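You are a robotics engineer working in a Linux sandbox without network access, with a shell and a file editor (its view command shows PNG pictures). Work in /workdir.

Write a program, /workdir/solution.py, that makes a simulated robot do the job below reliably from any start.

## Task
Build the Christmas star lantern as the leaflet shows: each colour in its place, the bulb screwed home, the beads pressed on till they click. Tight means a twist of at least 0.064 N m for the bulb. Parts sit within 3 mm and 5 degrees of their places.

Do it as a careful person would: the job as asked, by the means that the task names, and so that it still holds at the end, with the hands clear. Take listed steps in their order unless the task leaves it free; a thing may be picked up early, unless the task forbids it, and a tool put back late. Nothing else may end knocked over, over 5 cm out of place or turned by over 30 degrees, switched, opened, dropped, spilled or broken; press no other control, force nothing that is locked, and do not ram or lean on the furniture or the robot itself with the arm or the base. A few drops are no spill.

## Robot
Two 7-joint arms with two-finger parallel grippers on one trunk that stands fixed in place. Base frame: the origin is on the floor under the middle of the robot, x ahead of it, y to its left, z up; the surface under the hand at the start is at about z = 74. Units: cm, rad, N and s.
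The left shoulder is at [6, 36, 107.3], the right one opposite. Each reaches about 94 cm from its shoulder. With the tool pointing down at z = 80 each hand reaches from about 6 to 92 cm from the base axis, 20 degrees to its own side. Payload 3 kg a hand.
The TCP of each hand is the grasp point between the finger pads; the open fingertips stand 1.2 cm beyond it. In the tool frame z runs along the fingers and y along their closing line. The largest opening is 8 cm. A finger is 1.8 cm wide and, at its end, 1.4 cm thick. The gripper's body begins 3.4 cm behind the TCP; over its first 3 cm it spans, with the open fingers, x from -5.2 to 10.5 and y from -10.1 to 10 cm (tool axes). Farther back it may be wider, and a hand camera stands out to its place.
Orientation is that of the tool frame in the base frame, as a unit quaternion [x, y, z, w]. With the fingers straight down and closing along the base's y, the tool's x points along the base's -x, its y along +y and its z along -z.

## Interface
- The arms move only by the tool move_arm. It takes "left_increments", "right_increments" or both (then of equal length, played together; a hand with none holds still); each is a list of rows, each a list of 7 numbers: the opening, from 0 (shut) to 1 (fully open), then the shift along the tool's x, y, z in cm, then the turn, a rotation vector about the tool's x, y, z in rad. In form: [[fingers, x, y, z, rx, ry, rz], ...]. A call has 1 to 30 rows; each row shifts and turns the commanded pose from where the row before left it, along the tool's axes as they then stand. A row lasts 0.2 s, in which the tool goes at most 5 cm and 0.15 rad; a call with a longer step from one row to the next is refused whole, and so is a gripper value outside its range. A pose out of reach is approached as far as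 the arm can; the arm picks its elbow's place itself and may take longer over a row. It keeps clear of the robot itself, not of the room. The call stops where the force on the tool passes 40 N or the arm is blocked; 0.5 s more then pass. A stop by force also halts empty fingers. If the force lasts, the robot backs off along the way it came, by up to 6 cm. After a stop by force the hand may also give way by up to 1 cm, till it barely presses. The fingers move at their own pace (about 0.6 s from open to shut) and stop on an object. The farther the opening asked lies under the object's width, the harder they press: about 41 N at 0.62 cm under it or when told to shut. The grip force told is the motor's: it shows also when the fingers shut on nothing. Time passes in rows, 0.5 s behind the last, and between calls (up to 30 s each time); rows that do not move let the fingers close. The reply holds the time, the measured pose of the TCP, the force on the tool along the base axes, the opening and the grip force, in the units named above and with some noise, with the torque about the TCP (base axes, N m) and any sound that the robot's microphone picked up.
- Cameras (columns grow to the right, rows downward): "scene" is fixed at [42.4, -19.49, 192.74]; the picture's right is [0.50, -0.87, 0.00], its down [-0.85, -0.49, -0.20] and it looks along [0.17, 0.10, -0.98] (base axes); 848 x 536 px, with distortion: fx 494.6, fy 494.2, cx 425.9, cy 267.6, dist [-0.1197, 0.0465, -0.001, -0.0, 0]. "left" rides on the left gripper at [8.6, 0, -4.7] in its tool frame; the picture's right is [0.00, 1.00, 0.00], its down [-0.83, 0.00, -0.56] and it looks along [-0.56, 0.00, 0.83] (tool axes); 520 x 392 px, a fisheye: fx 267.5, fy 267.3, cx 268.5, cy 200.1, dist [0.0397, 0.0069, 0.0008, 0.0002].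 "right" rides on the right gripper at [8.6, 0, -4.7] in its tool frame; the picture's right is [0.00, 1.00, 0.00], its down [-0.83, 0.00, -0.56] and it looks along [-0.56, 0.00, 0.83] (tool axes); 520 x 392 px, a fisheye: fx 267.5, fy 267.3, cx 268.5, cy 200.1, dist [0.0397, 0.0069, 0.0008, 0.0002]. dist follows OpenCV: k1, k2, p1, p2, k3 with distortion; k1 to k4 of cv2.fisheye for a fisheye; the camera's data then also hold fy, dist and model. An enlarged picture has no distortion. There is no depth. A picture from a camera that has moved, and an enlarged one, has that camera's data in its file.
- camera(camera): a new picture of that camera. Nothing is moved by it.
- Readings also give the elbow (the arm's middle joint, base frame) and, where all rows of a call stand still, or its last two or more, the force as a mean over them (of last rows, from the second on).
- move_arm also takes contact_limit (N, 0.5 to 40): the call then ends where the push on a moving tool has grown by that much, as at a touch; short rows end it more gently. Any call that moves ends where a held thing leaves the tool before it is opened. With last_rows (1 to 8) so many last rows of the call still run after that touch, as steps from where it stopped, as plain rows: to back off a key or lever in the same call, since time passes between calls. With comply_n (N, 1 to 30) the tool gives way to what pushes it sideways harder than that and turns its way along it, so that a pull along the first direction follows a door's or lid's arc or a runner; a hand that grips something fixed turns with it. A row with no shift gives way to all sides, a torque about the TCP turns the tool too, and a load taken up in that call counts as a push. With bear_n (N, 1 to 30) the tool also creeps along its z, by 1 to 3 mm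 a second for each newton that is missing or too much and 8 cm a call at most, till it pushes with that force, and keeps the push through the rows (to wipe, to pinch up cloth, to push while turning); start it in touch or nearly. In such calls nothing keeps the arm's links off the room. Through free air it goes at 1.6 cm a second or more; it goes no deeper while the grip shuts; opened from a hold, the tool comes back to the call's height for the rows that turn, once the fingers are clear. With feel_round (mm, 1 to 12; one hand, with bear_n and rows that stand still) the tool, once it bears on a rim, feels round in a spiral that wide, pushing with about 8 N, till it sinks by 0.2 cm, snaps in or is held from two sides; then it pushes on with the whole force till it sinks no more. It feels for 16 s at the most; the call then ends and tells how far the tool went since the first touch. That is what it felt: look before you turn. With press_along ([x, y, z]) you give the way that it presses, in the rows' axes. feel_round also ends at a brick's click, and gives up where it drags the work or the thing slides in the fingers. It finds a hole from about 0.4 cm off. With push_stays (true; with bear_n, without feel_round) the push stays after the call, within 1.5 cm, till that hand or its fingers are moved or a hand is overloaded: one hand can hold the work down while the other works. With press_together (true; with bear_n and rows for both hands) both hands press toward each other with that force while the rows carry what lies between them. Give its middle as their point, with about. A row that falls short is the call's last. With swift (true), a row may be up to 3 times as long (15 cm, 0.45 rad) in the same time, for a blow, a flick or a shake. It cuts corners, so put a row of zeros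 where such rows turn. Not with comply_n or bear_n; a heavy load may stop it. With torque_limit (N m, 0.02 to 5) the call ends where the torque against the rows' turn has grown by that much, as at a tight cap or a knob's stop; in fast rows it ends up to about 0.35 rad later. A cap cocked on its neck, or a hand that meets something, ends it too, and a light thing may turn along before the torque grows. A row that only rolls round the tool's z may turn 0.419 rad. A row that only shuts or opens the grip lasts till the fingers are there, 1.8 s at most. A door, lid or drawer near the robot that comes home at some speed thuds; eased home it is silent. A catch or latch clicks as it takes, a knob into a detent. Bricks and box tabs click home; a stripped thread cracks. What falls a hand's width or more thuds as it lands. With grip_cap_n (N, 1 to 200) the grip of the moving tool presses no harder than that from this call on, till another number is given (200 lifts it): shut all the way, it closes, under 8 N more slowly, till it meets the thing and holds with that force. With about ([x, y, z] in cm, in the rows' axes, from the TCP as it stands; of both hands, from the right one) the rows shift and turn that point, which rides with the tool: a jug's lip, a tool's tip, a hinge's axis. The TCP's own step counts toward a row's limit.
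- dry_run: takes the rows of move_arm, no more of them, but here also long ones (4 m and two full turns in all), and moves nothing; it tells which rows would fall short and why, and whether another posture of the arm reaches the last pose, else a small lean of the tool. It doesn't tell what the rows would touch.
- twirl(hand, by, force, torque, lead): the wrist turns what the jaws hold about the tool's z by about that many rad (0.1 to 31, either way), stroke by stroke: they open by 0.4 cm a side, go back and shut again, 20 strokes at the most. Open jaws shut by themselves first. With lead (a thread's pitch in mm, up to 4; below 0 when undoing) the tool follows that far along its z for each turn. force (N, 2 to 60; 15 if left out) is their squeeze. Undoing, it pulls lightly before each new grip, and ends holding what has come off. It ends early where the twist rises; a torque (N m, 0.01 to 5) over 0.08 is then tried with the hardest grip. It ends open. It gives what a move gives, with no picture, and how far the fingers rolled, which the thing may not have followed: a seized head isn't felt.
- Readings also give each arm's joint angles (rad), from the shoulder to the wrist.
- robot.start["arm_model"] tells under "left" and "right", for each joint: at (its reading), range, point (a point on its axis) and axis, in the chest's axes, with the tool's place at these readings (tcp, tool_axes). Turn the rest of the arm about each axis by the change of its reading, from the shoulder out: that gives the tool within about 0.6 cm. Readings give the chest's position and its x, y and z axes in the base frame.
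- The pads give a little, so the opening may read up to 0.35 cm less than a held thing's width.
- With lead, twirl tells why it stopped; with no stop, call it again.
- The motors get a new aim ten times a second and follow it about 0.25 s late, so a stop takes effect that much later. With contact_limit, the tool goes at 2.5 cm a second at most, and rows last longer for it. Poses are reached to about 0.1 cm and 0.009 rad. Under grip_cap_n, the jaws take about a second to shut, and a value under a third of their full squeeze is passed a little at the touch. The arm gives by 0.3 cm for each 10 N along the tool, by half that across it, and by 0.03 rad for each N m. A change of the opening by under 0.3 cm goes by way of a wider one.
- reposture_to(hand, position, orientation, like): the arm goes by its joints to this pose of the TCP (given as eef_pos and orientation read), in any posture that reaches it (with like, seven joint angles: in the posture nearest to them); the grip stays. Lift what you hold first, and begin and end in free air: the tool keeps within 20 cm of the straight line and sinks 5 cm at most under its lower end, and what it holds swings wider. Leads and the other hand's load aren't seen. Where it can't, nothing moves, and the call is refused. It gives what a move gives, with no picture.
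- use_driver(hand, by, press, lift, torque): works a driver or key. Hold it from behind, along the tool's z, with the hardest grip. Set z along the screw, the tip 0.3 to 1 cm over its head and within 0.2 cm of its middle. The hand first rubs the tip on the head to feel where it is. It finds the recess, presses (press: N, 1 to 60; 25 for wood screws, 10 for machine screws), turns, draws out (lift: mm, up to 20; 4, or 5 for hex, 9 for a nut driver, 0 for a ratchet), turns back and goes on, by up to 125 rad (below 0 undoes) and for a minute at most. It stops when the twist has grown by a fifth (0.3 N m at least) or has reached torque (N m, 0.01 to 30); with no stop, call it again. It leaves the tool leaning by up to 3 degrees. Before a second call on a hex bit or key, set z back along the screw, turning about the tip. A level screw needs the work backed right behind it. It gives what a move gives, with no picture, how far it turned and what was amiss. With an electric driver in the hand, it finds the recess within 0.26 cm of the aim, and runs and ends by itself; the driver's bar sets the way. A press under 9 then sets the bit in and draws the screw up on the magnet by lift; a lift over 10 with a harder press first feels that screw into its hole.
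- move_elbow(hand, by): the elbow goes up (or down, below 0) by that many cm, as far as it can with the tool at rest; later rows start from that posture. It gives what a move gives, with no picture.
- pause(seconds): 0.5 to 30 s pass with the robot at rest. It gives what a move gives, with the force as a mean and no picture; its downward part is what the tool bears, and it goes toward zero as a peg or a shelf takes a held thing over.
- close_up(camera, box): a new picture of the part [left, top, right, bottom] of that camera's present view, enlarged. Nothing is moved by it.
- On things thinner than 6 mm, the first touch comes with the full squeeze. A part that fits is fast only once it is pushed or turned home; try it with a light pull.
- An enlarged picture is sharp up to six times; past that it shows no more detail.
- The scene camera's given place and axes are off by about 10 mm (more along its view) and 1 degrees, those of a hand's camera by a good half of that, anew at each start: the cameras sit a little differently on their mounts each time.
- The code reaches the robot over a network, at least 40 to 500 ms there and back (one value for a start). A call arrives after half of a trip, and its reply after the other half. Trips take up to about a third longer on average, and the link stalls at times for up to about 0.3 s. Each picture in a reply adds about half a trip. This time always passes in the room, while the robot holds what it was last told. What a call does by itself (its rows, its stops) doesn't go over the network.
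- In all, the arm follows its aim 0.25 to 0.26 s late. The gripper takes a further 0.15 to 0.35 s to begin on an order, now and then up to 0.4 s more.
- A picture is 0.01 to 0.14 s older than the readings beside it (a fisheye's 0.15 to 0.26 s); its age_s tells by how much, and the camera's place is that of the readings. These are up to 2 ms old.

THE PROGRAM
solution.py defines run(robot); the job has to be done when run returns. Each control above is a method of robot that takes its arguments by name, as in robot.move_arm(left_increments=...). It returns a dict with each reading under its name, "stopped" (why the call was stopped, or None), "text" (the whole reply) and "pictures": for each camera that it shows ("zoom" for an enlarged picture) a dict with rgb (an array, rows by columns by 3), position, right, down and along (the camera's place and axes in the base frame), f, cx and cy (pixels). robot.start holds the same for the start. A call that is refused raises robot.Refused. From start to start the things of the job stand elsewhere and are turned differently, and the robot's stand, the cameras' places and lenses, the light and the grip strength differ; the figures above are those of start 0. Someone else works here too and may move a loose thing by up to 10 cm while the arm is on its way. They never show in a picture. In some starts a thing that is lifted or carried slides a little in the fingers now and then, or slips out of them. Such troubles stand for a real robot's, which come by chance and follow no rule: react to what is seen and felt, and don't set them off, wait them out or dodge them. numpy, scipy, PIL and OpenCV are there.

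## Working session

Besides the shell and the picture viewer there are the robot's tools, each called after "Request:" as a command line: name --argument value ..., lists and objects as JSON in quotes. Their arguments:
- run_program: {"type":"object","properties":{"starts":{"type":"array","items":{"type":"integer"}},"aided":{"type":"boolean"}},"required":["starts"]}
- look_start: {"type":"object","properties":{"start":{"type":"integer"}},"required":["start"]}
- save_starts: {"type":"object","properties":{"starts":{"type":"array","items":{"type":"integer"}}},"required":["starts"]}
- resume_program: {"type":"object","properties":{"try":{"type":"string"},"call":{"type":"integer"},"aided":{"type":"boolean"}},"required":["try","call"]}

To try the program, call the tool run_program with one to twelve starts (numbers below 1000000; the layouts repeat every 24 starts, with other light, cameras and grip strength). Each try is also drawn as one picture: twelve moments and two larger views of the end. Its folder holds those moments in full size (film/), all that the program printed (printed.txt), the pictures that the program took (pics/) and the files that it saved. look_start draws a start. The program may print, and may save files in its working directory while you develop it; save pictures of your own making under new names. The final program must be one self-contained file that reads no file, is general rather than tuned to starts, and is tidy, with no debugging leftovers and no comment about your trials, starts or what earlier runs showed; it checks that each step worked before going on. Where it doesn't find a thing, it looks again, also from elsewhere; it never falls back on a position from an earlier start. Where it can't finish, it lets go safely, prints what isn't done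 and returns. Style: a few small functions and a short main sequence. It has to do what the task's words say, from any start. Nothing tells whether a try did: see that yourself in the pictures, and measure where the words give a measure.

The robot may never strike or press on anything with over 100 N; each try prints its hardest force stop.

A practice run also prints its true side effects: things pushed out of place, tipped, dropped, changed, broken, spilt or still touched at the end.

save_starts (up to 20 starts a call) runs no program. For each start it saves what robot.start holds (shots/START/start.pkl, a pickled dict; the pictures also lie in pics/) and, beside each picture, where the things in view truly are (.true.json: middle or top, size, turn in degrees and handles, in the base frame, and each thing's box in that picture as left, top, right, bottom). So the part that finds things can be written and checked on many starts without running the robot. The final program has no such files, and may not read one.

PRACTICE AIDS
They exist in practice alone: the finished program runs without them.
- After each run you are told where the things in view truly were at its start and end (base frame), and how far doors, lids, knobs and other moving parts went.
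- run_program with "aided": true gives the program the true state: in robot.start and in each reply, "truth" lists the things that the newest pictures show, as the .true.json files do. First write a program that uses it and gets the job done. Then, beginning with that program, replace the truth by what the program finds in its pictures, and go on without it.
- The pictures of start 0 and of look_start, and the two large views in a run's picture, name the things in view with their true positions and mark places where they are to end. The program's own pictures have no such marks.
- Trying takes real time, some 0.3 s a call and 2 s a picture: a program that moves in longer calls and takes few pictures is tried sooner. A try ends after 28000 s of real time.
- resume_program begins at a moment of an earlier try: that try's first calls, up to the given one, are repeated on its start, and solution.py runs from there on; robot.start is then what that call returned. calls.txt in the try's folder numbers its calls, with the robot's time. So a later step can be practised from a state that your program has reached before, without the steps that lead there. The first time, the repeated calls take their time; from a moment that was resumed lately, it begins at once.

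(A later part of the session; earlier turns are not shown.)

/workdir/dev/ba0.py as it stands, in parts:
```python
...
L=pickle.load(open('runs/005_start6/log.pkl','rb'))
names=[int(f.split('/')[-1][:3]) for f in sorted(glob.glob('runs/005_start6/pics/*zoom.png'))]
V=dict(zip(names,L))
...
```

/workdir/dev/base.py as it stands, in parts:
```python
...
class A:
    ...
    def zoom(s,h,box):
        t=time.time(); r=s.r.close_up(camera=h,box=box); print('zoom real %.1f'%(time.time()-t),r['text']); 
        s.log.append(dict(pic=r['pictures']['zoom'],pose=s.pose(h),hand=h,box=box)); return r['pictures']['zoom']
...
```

```bash
cd /workdir && sed -n 1180,1496p solution.py
```

```text
            blind = 0 if self.stands(T) else self.screened(hand, raised(grasp, 5), apply(T, circle(.6, .8, count=6)))
            return askew + repeated + blind + self.cost(hand, grasp, gape, here) + intrusion(apply(grasp, surface), things, .3)

        gape, things = self.gape(kind, T), [*self.lantern(), (kind.shape, T)]
        here, there = self.obstacles(around(T[:2, 3], kind.radius + .8) | self.table.lantern), self.obstacles()
        surface = np.r_[BODY, finger_surface(gape)]
        takings = sorted(((taking(grasp), inv(grasp) @ T) for grasp in grips), key=lambda option: option[0])[:60]
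        options = [(cost + self.cost(hand, goal @ inv(held), gape, there), held, goal)
                   for cost, held in takings for goal in goals]
        return min(options, key=lambda option: option[0])[1:]

    def pick(self, hand, kind, T, held):
        """Takes a thing that is at about T, after a last look from close by."""
        hand.opening = self.gape(kind, T)
        self.travel(hand, raised(T @ inv(held), 5))
        view = hand.close_up(cylinder(kind.middle(T) - kind.waist * UP, kind.radius + 1.5, kind.height))
        spread = sliding(.2, .04 * bool(kind.period)) if self.stands(T) else np.array([.2, .2, .15, .05, .05, .05])
        T, score = fit(kind.shape, T, [view], spread, self.lantern())
        if score < FAIR_FIT:
            self.leads[:1] = [(place, AROUND) for place, _ in self.leads[:1] if score > FAINT_FIT]
            raise Trouble(f'the {kind.name} is no longer there')
        grasp, leeway = T @ inv(held), .3 if tilt(T) < TOPPLED else .6
        self.failed += (grasp,)
        hand.move(raised(grasp, kind.height - kind.hold + 1.8 if self.stands(T) else 5))
        if hand.feel(grasp, step=.3) and hand.T[2, 3] > grasp[2, 3] + leeway:
            raise Trouble(f'the fingers met something at the {kind.name}')
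        hand.grip(0, BULB_GRIP if kind is BULB else FULL_GRIP)
        held = inv(hand.T) @ T
        off_centre = 0 if kind is HOOP else apply(held, inv(held)[2, 3] * UP)[1]
        hand.kind, hand.held = kind, pose((0, -off_centre, 0)) @ held
        if not hand.holds() or hand.T[2, 3] > grasp[2, 3] + leeway + .2:
            raise Trouble(f'the fingers did not get the {kind.name}')
        self.leads, self.failed = [], ()
        self.table.strike(kind, T[:2, 3])

    def carry(self, hand, goal, height):
        """Carries a thing to that height over its goal and sees how it sits in the fingers; returns the view."""
        kind = hand.kind
        self.travel(hand, raised(goal, height) @ inv(hand.held))
        if not hand.holds():
            raise Trouble(f'the {kind.name} slipped out')
        load = apply(hand.load(), cylinder(0, kind.radius + .8, kind.height))
        view = hand.close_up(np.r_[load, cylinder(goal[:3, 3], 5.5, 0)])
        spread = HELD_SPREAD * [1, 1, 1, 1, 1, bool(kind.period)]
        T, score = fit_near_or_far(kind.shape, hand.load(), view, spread, pivot=hand.T)
        if score > FAINT_FIT:
            hand.held = inv(hand.T) @ T
        return view

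    def put_down(self, hand):
        """Sets the thing in hand on its refuge and notes it there."""
        kind, goal = hand.kind, self.refuge
        self.carry(hand, goal, 2.2)
        hand.feel(raised(goal, -.2) @ inv(hand.held), force=2.5, step=.1)
        if self.stands(goal):
            self.table.sightings[kind].append((goal[:2, 3], 2.))
        else:
            self.leads = [(self.table.under(kind.middle(goal)), NEARBY)]
        hand.let_go()

    def free_place(self, hand, room, least=46., most=74.):
        """A bare place with room round it, within the hand's reach and that far from the right shoulder."""
        own, right = (norm(GRID - arm.shoulder[:2], axis=-1) for arm in (hand, self.right))
        amiss = np.abs(right - right.clip(least, most)) + (own - 74).clip(0) + 9 * (GRID[..., 0] < 42)
        merit = np.minimum(self.table.clearance(), room) - .02 * np.maximum(own, right) - amiss
        return self.table.under(GRID.reshape(-1, 2)[merit.argmax()])

    def setting_aside(self, hand, kind, T):
        """Grasps and goals that stand a thing on a free place, its corners clear of its neighbours."""
        place, clearance = self.free_place(hand, max(7., kind.radius + 4)), self.table.clearance()
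        grips = waist_grasps(kind, T) if kind.waist and not self.stands(T) else grasps(hand, kind, T)
        goals, rim = [pose(place, heading(T) + turn) for turn in TURNS[::3]], np.reshape(kind.shape.edges, (-1, 7))[:, :3]
        gaps = [clearance[cell(apply(goal, rim))].min(initial=1.) for goal in goals]
        return grips, [goal for goal, gap in zip(goals, gaps) if gap >= np.median(gaps)]

    def laying_out(self, hand, kind, T):
        """Grasps and a goal that lay a toppled thing where there is room to stand it up, its foot pointing away."""
        place = self.free_place(hand, 11, 62, 72) + kind.width / 2 * UP
        return waist_grasps(kind, T), [pose(place, self.right.bearing(place)[1] - foot_heading(T)) @ pose(-kind.middle(T)) @ T]

    def standing_up(self, hand, kind, T):
        """A grasp that leans one way, and a goal, upright or about to rock upright, at which it leans the other way."""
        place, foot, lean = self.free_place(hand, 11, 49, 55), foot_heading(T), max(0, kind.lying - 1.35)
        outward = hand.bearing(place)[1]
        goal = twist([*place + lean * kind.width / 2 * UP, *polar(lean, outward - PI / 2)])
        return [tool_pose(kind.middle(T) + polar(-.42, foot, .9), foot, .5, foot)], [goal @ pose(yaw=heading(T) + outward - foot)]

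    def fetch(self, kind, seat):
        """Gets a part to stand where the right hand can take it, unless it is in its seat; returns its pose."""
        way = None
        for _ in range(5):
            hand, T = self.find(kind)
            within_reach = any(hand.slack(grasp) > 1.9 and tilt(grasp @ DOWN) < .1 for grasp in grasps(hand, kind, T))
            if hand is self.right and within_reach and self.stands(T) or self.is_seated(kind, seat, T, kind in FASTENED):
                return T
            if not kind.waist or tilt(T) < TOPPLED:
                way = self.setting_aside
            elif way == self.laying_out and hand is self.right and np.cos(foot_heading(T) - hand.bearing(T[:3, 3])[1]) > .7:
                way = self.standing_up
            else:
                way = self.laying_out
            held, self.refuge = self.plan(hand, kind, T, *way(hand, kind, T))
            self.pick(hand, kind, T, held)
            self.put_down(hand)
        raise Trouble(f'the {kind.name} could not be brought within reach')

    def is_seated(self, kind, seat, T, loosely=False):
        off = inv(self.frame @ seat) @ T
        askew = max(tilt(off), abs(wrap(heading(off), kind.period)) if kind.period else 0)
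        if loosely:
            return norm(off[:2, 3]) < .5 and off[2, 3] < 1.3 and askew < .3
        return norm(off[:2, 3]) < FITTINGS[kind].play and abs(off[2, 3]) < .22 and askew < .07

    def trace(self, hand):
        """Looks over the table for what a hand has lost; if it is not there, notes where else it may be."""
        kind, place = hand.kind, self.table.under(hand.load()[:2, 3])
        over_frame = norm(place - self.frame[:3, 3]) < 19
        self.leads = [(self.frame[:3, 3], WHOLE_FRAME)] * int(over_frame) + [(place, AROUND)]
        hand.let_go()
        self.survey()
        if len(self.table.places(kind)) >= tally(kind, STEPS) - tally(kind, self.built):
            self.leads = []

    def empty_hands(self):
        for hand in (self.left, self.right):
            if hand.miss() > .35:
                hand.aim = hand.T
            if hand.holds():
                self.put_down(self.use(hand))
            elif hand.kind:
                self.trace(hand)
            elif hand.opening == 0:
                hand.let_go()


# ---------------------------------------------------------------- building

@dataclass
class Fitting:
    """How a part goes into its seat; 'hover' and 'entry' are heights of its foot in the frame."""
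    hover: float
    entry: float
    short: float = .3       # it is in when it stands less than this over its seat
    end: float = -.1        # how far over its seat it is guided
    inset: float = 0.       # it passes the rim this much nearer the middle
    play: float = .28       # how far to the side it may seem to sit


FITTINGS = {REFLECTOR: Fitting(3.4, 2.6, .5, .3), BULB: Fitting(3.6, 2.6, 1.05), POINT: Fitting(4.2, 2.4),
            **dict.fromkeys(FANS, Fitting(4.6, 2.5, inset=.2)),
            DOME: Fitting(6.2, 2.2), HOOP: Fitting(5.2, 4.5, play=1.), BEAD: Fitting(5.2, 4.5, .5, -.2)}
FASTENED = BULB, BEAD
BULB_GRIP, FIRM_GRIP, TIGHT, ATTEMPTS = 16, 28, .18, 7
STEPS = [(REFLECTOR, pose(FLOOR * UP)), (BULB, pose(UP)),
         *((POINT, pose(polar(6.12, turn, FLOOR), turn)) for turn in FIFTHS),
         *((kind, pose(polar(7.745, turn, FLOOR), turn))
           for kind, turn in zip((GREEN, BLUE, YELLOW, BLUE, GREEN), FIFTHS + FIFTH / 2)),
         (DOME, pose(FLOOR * UP, FIFTH / 2)), (HOOP, pose(2.28 * UP)),
         *((BEAD, pose(polar(PIN_RING, turn, 3.2))) for turn in FIFTHS)]


class Builder(Handler):
    """Puts the parts into the frame with the right hand."""

    shaken = False      # whether the frame may have shifted since it was last seen

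    def draw_near(self, by):
        """Draws the lantern by its nearest pin toward the right shoulder."""
        self.locate_frame()
        hand, obstacles = self.right, self.obstacles()
        pin = min(polar(PIN_RING, FIFTHS), key=lambda place: hand.bearing(apply(self.frame, place))[0])
        grips = [self.frame @ tool_pose(pin + (PIN_TOP + .4) * UP, yaw) for yaw in TURNS]
        hand.opening, self.shaken = BEAD.width + 1.5, True
        self.travel(hand, raised(min(grips, key=lambda T: self.cost(hand, T, hand.opening, obstacles)), 2))
        hand.feel(raised(hand.aim, -2))
        hand.grip(0)
        if hand.width < .2:
            raise Trouble('the fingers did not get the pin')
        start, pull = hand.T, self.frame[:3, :3] @ pin / PIN_RING
        hand.feel(pose(by * pull) @ hand.aim, force=12., step=.3)
        self.set_frame(pose((hand.T - start)[:3, 3] @ pull * pull) @ self.frame)
        hand.let_go()

    def shortfall(self, seat):
        return (inv(self.frame @ seat) @ self.right.load())[2, 3]

    def lower(self, seat):
        """Carries the part over its seat and feels it down; tells whether it went in."""
        def over(z, inset=0.):
            return self.frame @ seat @ pose((-inset, 0, z - seat[2, 3])) @ inv(hand.held)

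        hand, kind = self.right, self.right.kind
        way = FITTINGS[kind]
        view = self.carry(hand, self.frame @ seat, way.hover - seat[2, 3])
        if not any(self.check_frame(view, [(kind.shape, hand.load())], play) for play in (.1, .4)):
            raise Trouble('the frame is no longer where it was')
        entry = over(way.entry, way.inset)
        hand.move(over(way.hover, way.inset), raised(entry, .5), step=1.5, rest=1)
        if hand.feel(entry):
            return False
        hand.settle(entry, apply(hand.held, circle(min(kind.radius, 2), 0, count=8)))
        fix = hand.aim @ inv(entry)
        path = [over(1.75, way.inset), over(1.6, .03)] * bool(way.inset) + [over(seat[2, 3] + way.end)]
        hand.feel(*(fix @ T for T in path), step=.1)
        if self.shortfall(seat) > way.short:
            hand.search(8, 2.5)
        return self.shortfall(seat) < way.short and hand.holds()

    def clear_ribs(self):
        """Brings the fingertips up over the ribs, between which they would jam as they open."""
        for _ in range(4):
            sunk = self.frame[2, 3] + RIB_TOP + .1 - apply(self.right.T, FINGERTIP * UP)[2]
            if sunk < 0:
                return
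            self.right.move(raised(self.right.aim, sunk + .05))
        raise Trouble('the fingers do not come clear of the ribs')

    def insert(self, kind, seat, T):
        """Takes a part from the table and sets it into its seat, whichever way round is handiest."""
        hand = self.right
        turns = np.arange(0, 2 * PI - .01, kind.period) if kind.period else TURNS
        held, goal = self.plan(hand, kind, T, grasps(hand, kind, T), [self.frame @ seat @ pose(yaw=turn) for turn in turns])
        seat, self.refuge, hand.clicked = inv(self.frame) @ goal, T, False
        self.pick(hand, kind, T, held)
        if not any(self.lower(seat) for _ in range(3)):
            raise Trouble(f'the {kind.name} does not go in')
        self.clear_ribs()

    def take_in_place(self, kind, T):
        """Takes hold again of a part that stands in its seat."""
        self.pick(self.right, kind, T, self.plan(self.right, kind, T, grasps(self.right, kind, T), [T])[0])

    def screw_home(self):
        """Twirls the bulb in, then twists on, bearing down so that the frame stays, till it is felt tight twice."""
        hand, axes, felt = self.right, self.right.aim[:3, :3], 0
        if not any(hand.twirl(BULB_GRIP) for _ in range(3)):
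            raise Trouble('the bulb does not take in its thread')
        start = pose(hand.aim[:3, 3], axes=axes)
        for _ in range(5):
            hand.move(start)
            hand.grip(0, FIRM_GRIP)
            hand.move(raised(start, -.15), rest=1)
            stroke = [raised(start, -.15 - .004 * k) @ pose(yaw=.025 * k) for k in range(1, 22)]
            felt += 'torque' in (hand.play(hand.steps(stroke, 1.), torque_limit=TIGHT) or '')
            if felt == 2:
                return
            hand.grip(BULB.width + 1.2)
        raise Trouble('the bulb does not get tight')

    def press_on(self, seat):
        for force in (12., 25.):
            self.right.feel(raised(self.right.aim, -max(0, self.shortfall(seat)) - force / 25), force=force, step=.1)
            if self.right.clicked:
                return
        raise Trouble('the bead does not click')

    def sits(self, kind, seat, view):
        """Tells whether the view shows the part in its seat."""
        self.check_frame(view, [(kind.shape, self.frame @ seat)], .2)
        spread = np.array([.2, .2, .3, .08, .08, .04 * bool(kind.period)])
        T, score = fit_near_or_far(kind.shape, self.frame @ seat, view, spread, self.lantern())
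        return score > FAIR_FIT and self.is_seated(kind, seat, T)

    def verify(self, kind, seat):
        hand, place = self.right, apply(self.frame, seat[:3, 3])
        if not (self.sits(kind, seat, hand.close_up(cylinder(place, max(6.5, kind.radius + 1), kind.height)))
                or self.sits(kind, seat, self.frame_view(hand, self.frame[:3, 3]))):
            raise Trouble(f'the {kind.name} is not in its seat')

    def install(self, kind, seat):
        """One step of the leaflet."""
        self.empty_hands()
        slack = self.right.slack(self.frame @ seat @ tool_pose(kind.hold * UP, 0))
        if slack < 1:
            self.draw_near(2.7 - slack)
        T = self.fetch(kind, seat)
        if self.shaken:
            self.locate_frame()
        if self.stands(T):
            self.insert(kind, seat, T)
        elif kind in FASTENED:
            self.take_in_place(kind, pose(T[:3, 3]))
        self.right.kind, self.leads = None, [(self.frame[:3, 3], WHOLE_FRAME)]
        if kind is BULB:
            self.screw_home()
        if kind is BEAD:
            self.press_on(seat)
        self.right.let_go()
        self.verify(kind, seat)
        self.built.append((kind, seat))
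        self.leads, self.shaken = [], kind in (BULB, HOOP)

    def persist(self, step, *arguments):
        """Does a step, again and again if mishaps get in its way; tells whether it was done."""
        for _ in range(ATTEMPTS):
            try:
                step(*arguments)
                return True
            except (Trouble, self.robot.Refused) as trouble:
                print(f'Mishap: {trouble}.')
                self.shaken = True
        return False

    def withdraw(self):
        self.empty_hands()
        self.park(self.left)
        self.park(self.right)


def run(robot):
    builder, steps = Builder(robot), list(STEPS)
    if builder.persist(builder.calibrate):
        while steps and builder.persist(builder.install, *steps[0]):
            steps.pop(0)
    if not builder.persist(builder.withdraw):
        print('Not done: taking the hands clear.')
    print('Not done: ' + ', '.join(kind.name for kind, _ in steps) + '.' if steps else 'The lantern is built.')
```

```bash
cd /workdir && cat > /tmp/v.py <<'E'
import glob, cv2, numpy as np
rows=[]
for s in (211,213,215,216,217,222):
    d=f'runs/040_start{s}'
    g=sorted(glob.glob(d+'/pics/*zoom.png'))
    row=[]
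    for f in [g[-13],g[-9],g[-5],g[-2],g[-1]]:
        a=cv2.resize(cv2.imread(f),(340,255),interpolation=cv2.INTER_AREA)
        cv2.putText(a,f'{s} {f[-12:-9]}',(4,20),0,.6,(0,255,255),2); row.append(a)
    rows.append(np.hstack(row))
cv2.imwrite('/tmp/z.png',np.vstack(rows))
print(cv2.imread('runs/040_start213/film.png').shape)
E
python3 /tmp/v.py
```

```text
(1000, 1280, 3)
```

View /tmp/z.png

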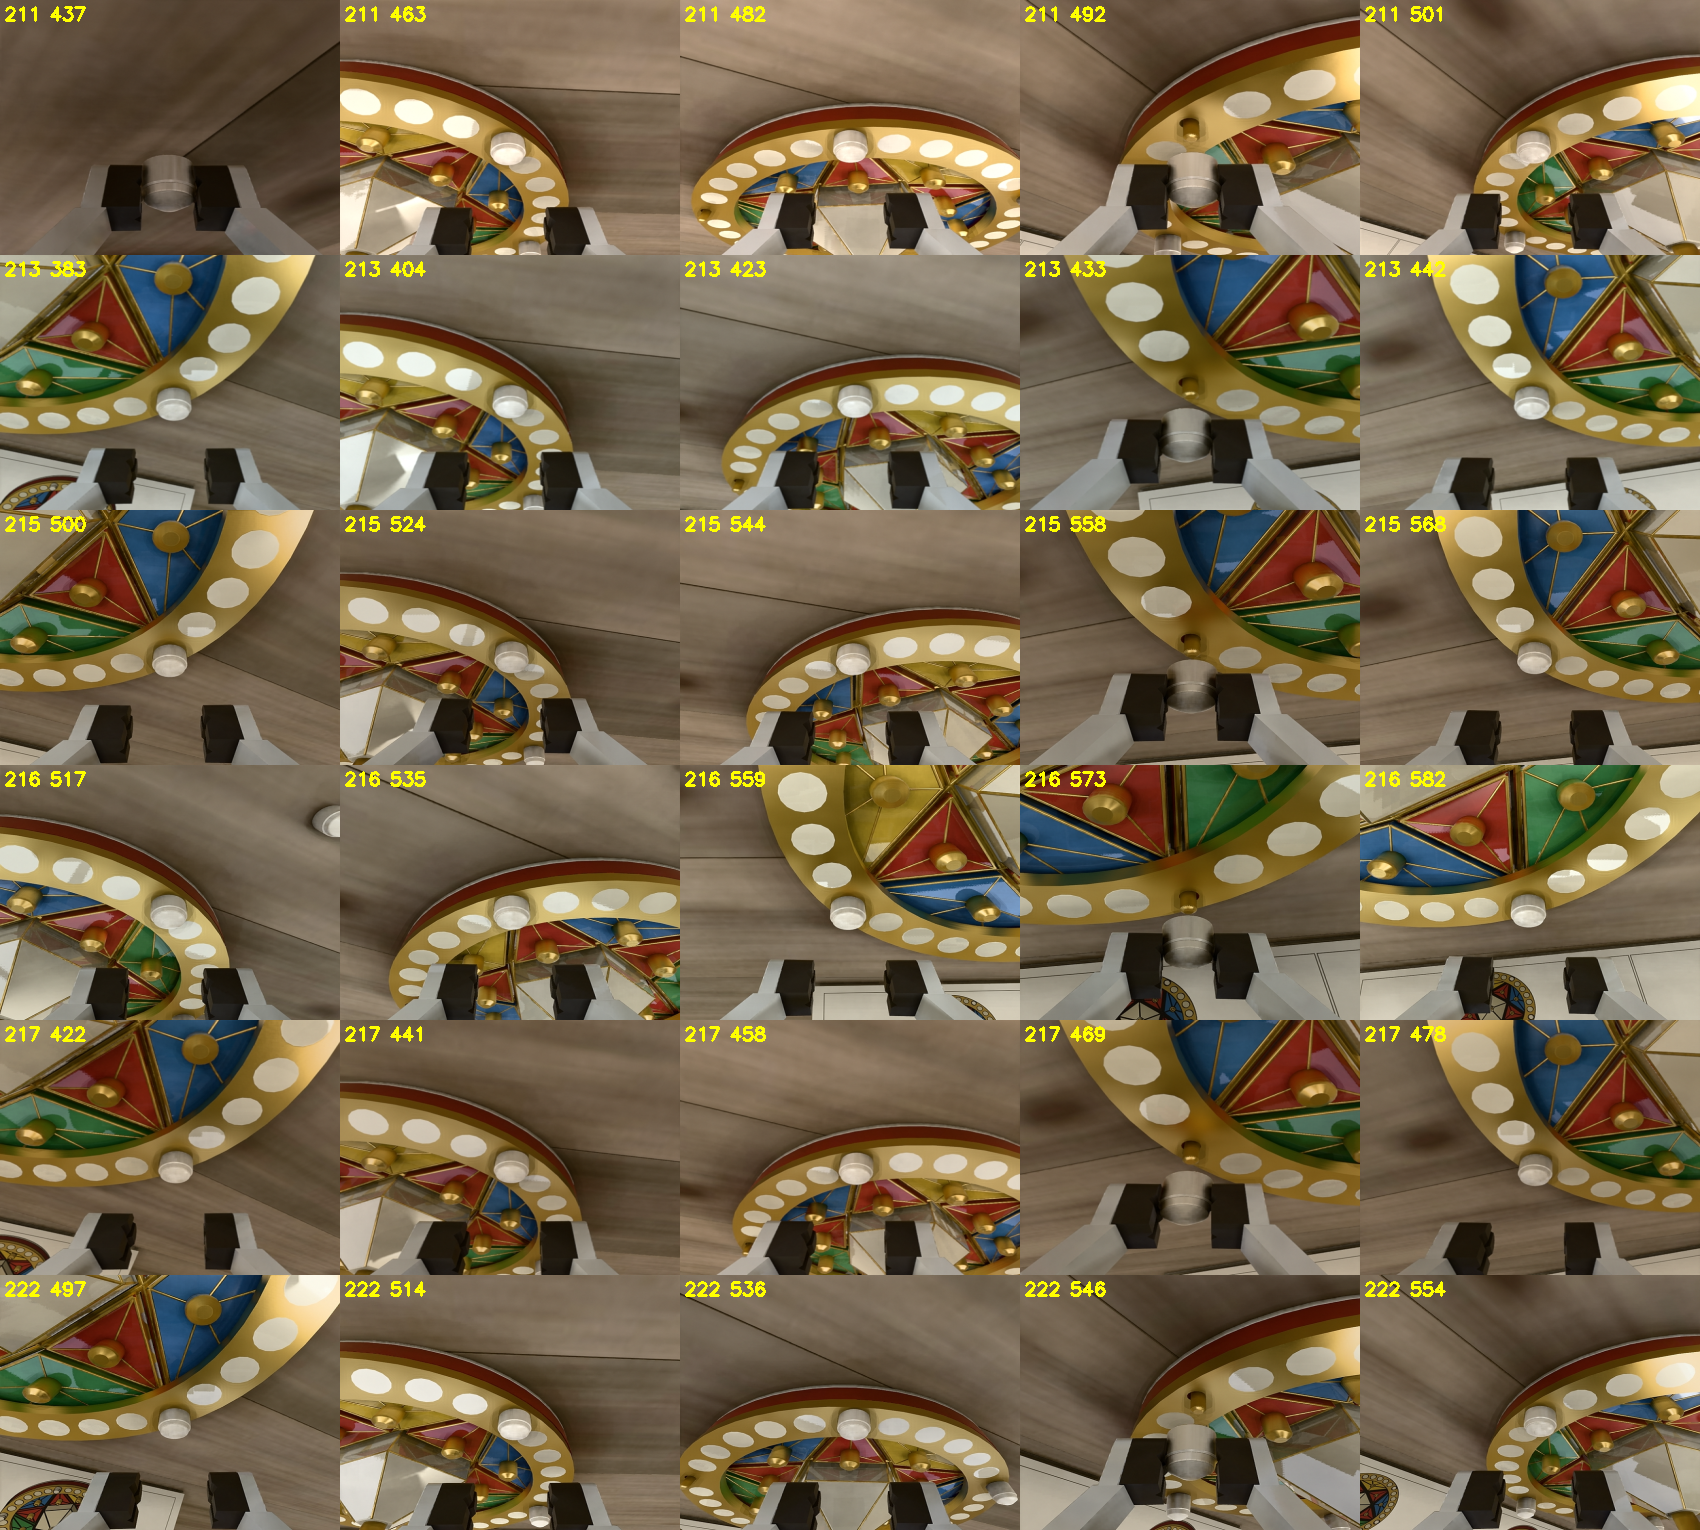

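View /workdir/runs/040_start213/film.png

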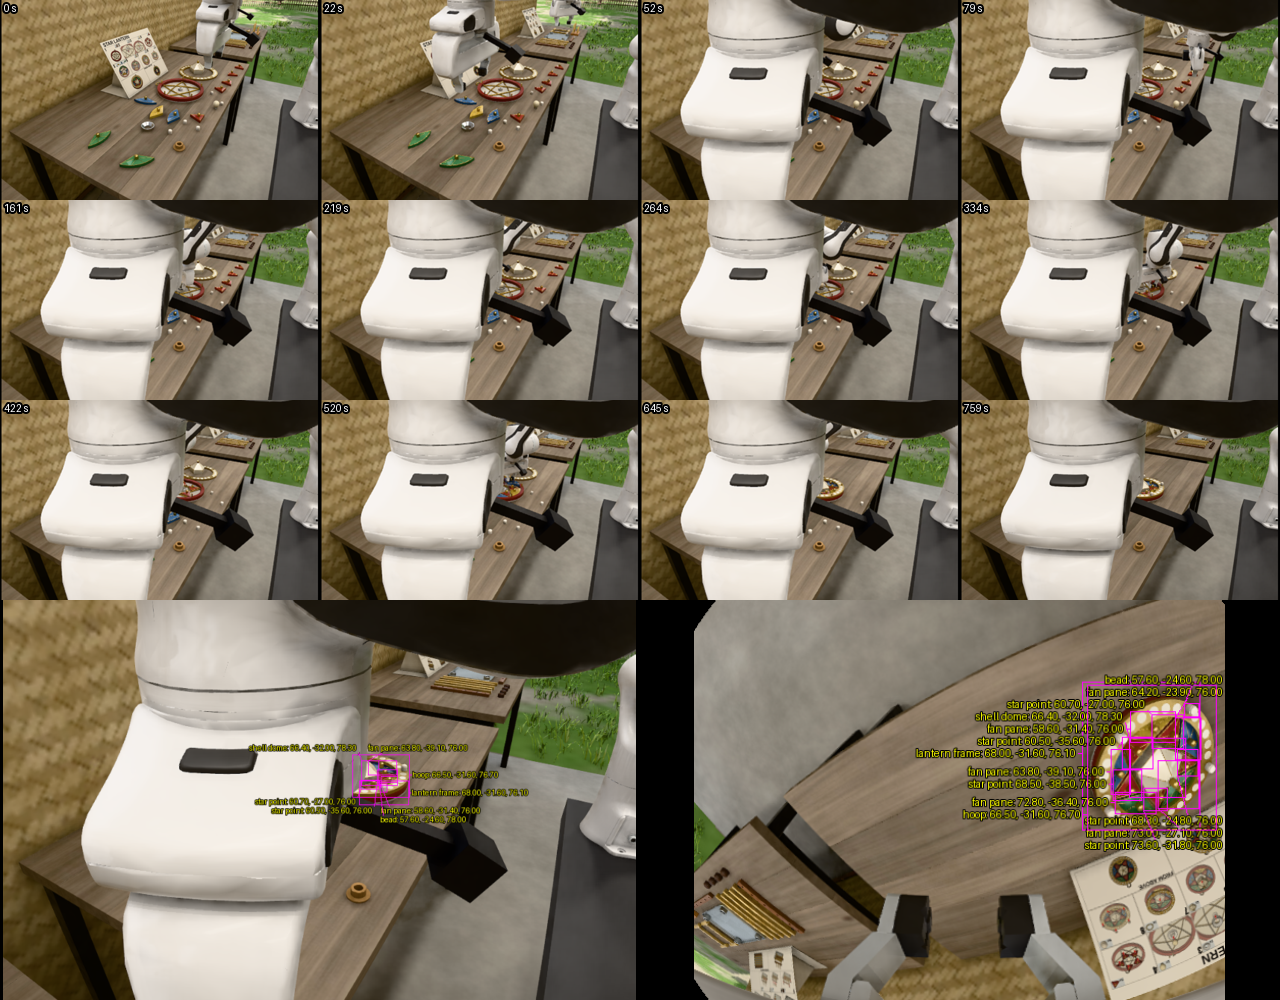

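```bash
cd /workdir && cat > /tmp/t.py <<'E'
import numpy as np
# frame, then (point, fan) x5, dome, hoop : x y turn
D={
211:"67.5 -25.8 -97 59.6 -29.1 120 71.7 -31 -133 69 -19.1 -24 62.6 -32.8 155 60.7 -20.7 47 58.1 -24.6 84 73.2 -26.5 -97 64.5 -17.8 11 67.3 -32.7 -169 73 -21.7 -61 65.9 -26 -25 66 -25.7 -97",
212:"71.1 -24.5 -90 71.7 -17.6 -18 76 -19.9 -54 63.8 -20.2 53 67.1 -16.9 18 63.7 -28.7 125 61.6 -24.3 90 76.7 -24.5 -90 67.1 -32 162 71.7 -31.3 -162 75.9 -29.1 -127 69.1 -24.4 -90 69.5 -24.5 -90",
213:"68 -31.6 -92 68.8 -24.8 -20 73 -27.1 -56 73.6 -31.8 -92 63.8 -39.1 160 68.5 -38.5 -164 58.6 -31.4 88 60.7 -27 52 64.2 -23.9 16 60.5 -35.6 124 72.8 -36.4 -128 66.4 -32 -20 66.5 -31.6 -92",
214:"71.7 -16.1 -89 72.5 -22.9 -161 76.6 -11.3 -53 64.4 -20.4 127 67.9 -23.7 163 64.3 -11.9 55 62.2 -16.3 91 77.4 -16 -89 67.6 -8.5 19 72.3 -9.1 -17 76.7 -20.5 -125 69.7 -16 -89 70.1 -16.1 -89",
215:"67.1 -30.4 -88 68.2 -37.2 -160 72 -25.6 -52 59.6 -26.3 56 63.4 -38.2 165 67.5 -23.5 -16 57.6 -30.8 93 72.9 -30.2 -88 62.9 -23 20 59.9 -34.9 128 72.1 -35 -123 65.5 -30.8 -16 65.5 -30.5 -16",
216:"70.1 -14.6 -1 63.3 -13.9 71 65.6 -9.7 35 65.8 -22 143 62.6 -18.5 107 77 -14.2 -73 70.1 -24.2 179 70.2 -9 -2 77.5 -18.7 -109 74.2 -22.1 -145 74.9 -9.9 -36 69.6 -16.3 -73 70.2 -16.2 -1",
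217:"65.3 -21.8 -89 65.9 -15 -17 70.3 -26.3 -125 57.9 -17.6 55 61.3 -14.3 19 58 -26.1 126 55.9 -22 91 71 -21.7 -89 61.4 -29.4 163 66.1 -28.7 -162 70.2 -17.2 -53 63.4 -21.9 -89 63.8 -21.8 -90",
218:"68.5 -22 -91 74.1 -22.3 -91 73.3 -26.7 -127 69 -28.9 -163 64.7 -14.4 17 69.4 -15.2 -19 59.1 -21.8 89 61.1 -26.1 124 64.4 -29.4 160 61.2 -17.7 53 73.5 -17.4 -55 66.9 -22.4 -19 67 -22.1 -91",
219:"62.1 -16.1 -91 62.7 -23 -163 66.9 -20.8 -127 54.8 -11.8 53 58.3 -8.5 16 62.8 -9.3 -19 52.7 -15.9 89 54.5 -20.2 125 58 -23.5 161 67.8 -16.2 -91 67.1 -11.5 -55 60.4 -16.5 -19 60.6 -16.1 -91",
220:"63.9 -16.9 -91 69.6 -17.1 -91 68.6 -21.7 -127 64.4 -23.8 -163 60 -9.3 17 56.4 -21 125 54.5 -16.7 89 56.6 -12.6 54 59.8 -24.3 162 64.8 -10.2 -19 68.9 -12.4 -55 62.3 -17.3 -19 62.3 -17 -91",
221:"65.9 -16.5 -88 66.2 -9.6 -16 71 -20.8 -124 58.6 -20.9 128 62.2 -24.2 164 58.3 -12.5 56 56.4 -16.8 92 66.8 -23.3 -160 61.5 -9.1 20 71.5 -16.4 -88 70.6 -11.6 -51 64.1 -17 -16 64.3 -16.5 -88",
222:"68.4 -20.2 -97 74.1 -20.9 -96 72.8 -25.4 -133 69.9 -13.6 -25 65.4 -12.3 11 61.6 -15.2 48 59 -19 83 60.5 -23.6 119 63.5 -27.3 155 68.3 -27.2 -169 73.8 -16.2 -61 66.7 -20.5 -25 66.9 -20.1 -25"}
u=lambda a:np.array([np.cos(np.radians(a+90)),np.sin(np.radians(a+90))])
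for s,t in D.items():
    v=np.array(t.split(),float).reshape(-1,3); f=v[0]; c=f[:2]-1.55*u(f[2]); e=[];a=[]
    for p,r,o in zip(v[1:],[7.22,7.92]*5+[-.4,0],[0,36]*5+[0,0]):
        d=(p[2]-f[2]-o+36)%72-36; a.append(abs(d)); e.append(10*np.linalg.norm(p[:2]-c-r*u(p[2]-d)))
    print(s,'worst %.1f mm, %.0f deg'%(max(e),max(a)),'panes at',[round(((p[2]-f[2]+180)%360-180)/36)*36 for p in v[2:11:2]])
E
python3 /tmp/t.py; md5sum solution.py dev/final_039.py runs/040_start222/solution.py; grep -nE "open\(|imread|imwrite|pickle|truth|np\.load|np\.save|start ?[0-9]" solution.py; grep -n "print(" solution.py; sed -n 1,22p solution.py; cat runs/039_*/printed.txt runs/040_*/printed.txt | sed -E 's/row [0-9]+/row N/' | sort | uniq -c
```

```text
211 worst 1.3 mm, 1 deg panes at [-36, -108, -180, 108, 36]
212 worst 2.0 mm, 1 deg panes at [36, 108, -180, -108, -36]
213 worst 1.5 mm, 0 deg panes at [36, -108, -180, 108, -36]
214 worst 1.8 mm, 0 deg panes at [36, -108, -180, 108, -36]
215 worst 2.1 mm, 1 deg panes at [36, -108, -180, 108, -36]
216 worst 2.1 mm, 1 deg panes at [36, 108, -180, -108, -36]
217 worst 1.9 mm, 1 deg panes at [-36, 108, -180, -108, 36]
218 worst 2.1 mm, 1 deg panes at [-36, 108, -180, -108, 36]
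219 worst 1.4 mm, 1 deg panes at [-36, 108, -180, -108, 36]
220 worst 1.8 mm, 1 deg panes at [-36, 108, -180, -108, 36]
221 worst 2.0 mm, 1 deg panes at [-36, -108, -180, 108, 36]
222 worst 1.5 mm, 1 deg panes at [-36, 108, -180, -108, 36]
84faa5f00afe30b34b14fbfb9db87981  solution.py
84faa5f00afe30b34b14fbfb9db87981  dev/final_039.py
84faa5f00afe30b34b14fbfb9db87981  runs/040_start222/solution.py
589:def footprint(kind, place):
637:                        allowed &= ~footprint(kind, place)
1479:                print(f'Mishap: {trouble}.')
1495:        print('Not done: taking the hands clear.')
1496:    print('Not done: ' + ', '.join(kind.name for kind, _ in steps) + '.' if steps else 'The lantern is built.')
"""Builds the star lantern: reflector, bulb, star points, fan panes, dome, hoop, beads.

Parts are spotted by colour in the hand cameras' wide pictures and then measured by fitting
edge models to close-ups.  The right hand does the building; a part that it cannot take from
straight above is first brought to a free place near it.  Lengths are in cm, angles in rad.
"""
import re
from copy import copy
from dataclasses import dataclass

import cv2
import numpy as np
from numpy.linalg import inv, norm
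from scipy.ndimage import gaussian_filter1d, maximum_filter
from scipy.optimize import least_squares
from scipy.spatial import ConvexHull
from scipy.spatial.transform import Rotation

PI = np.pi
FIFTH = 2 * PI / 5
UP = np.array([0., 0., 1.])

      1 Mishap: the blue fan pane is no longer there.
      1 Mishap: the fingers did not get the star point.
      3 Mishap: the green fan pane is no longer there.
      2 Mishap: the left arm did not get there: stopped in row N (left hand): the held thing left the tool; the commanded pose is now the measured one.
      1 Mishap: the reflector is no longer there.
      4 Mishap: the right arm did not get there: stopped in row N (right hand): the held thing left the tool; the commanded pose is now the measured one.
      4 Mishap: the star point is no longer there.
     24 The lantern is built.
```

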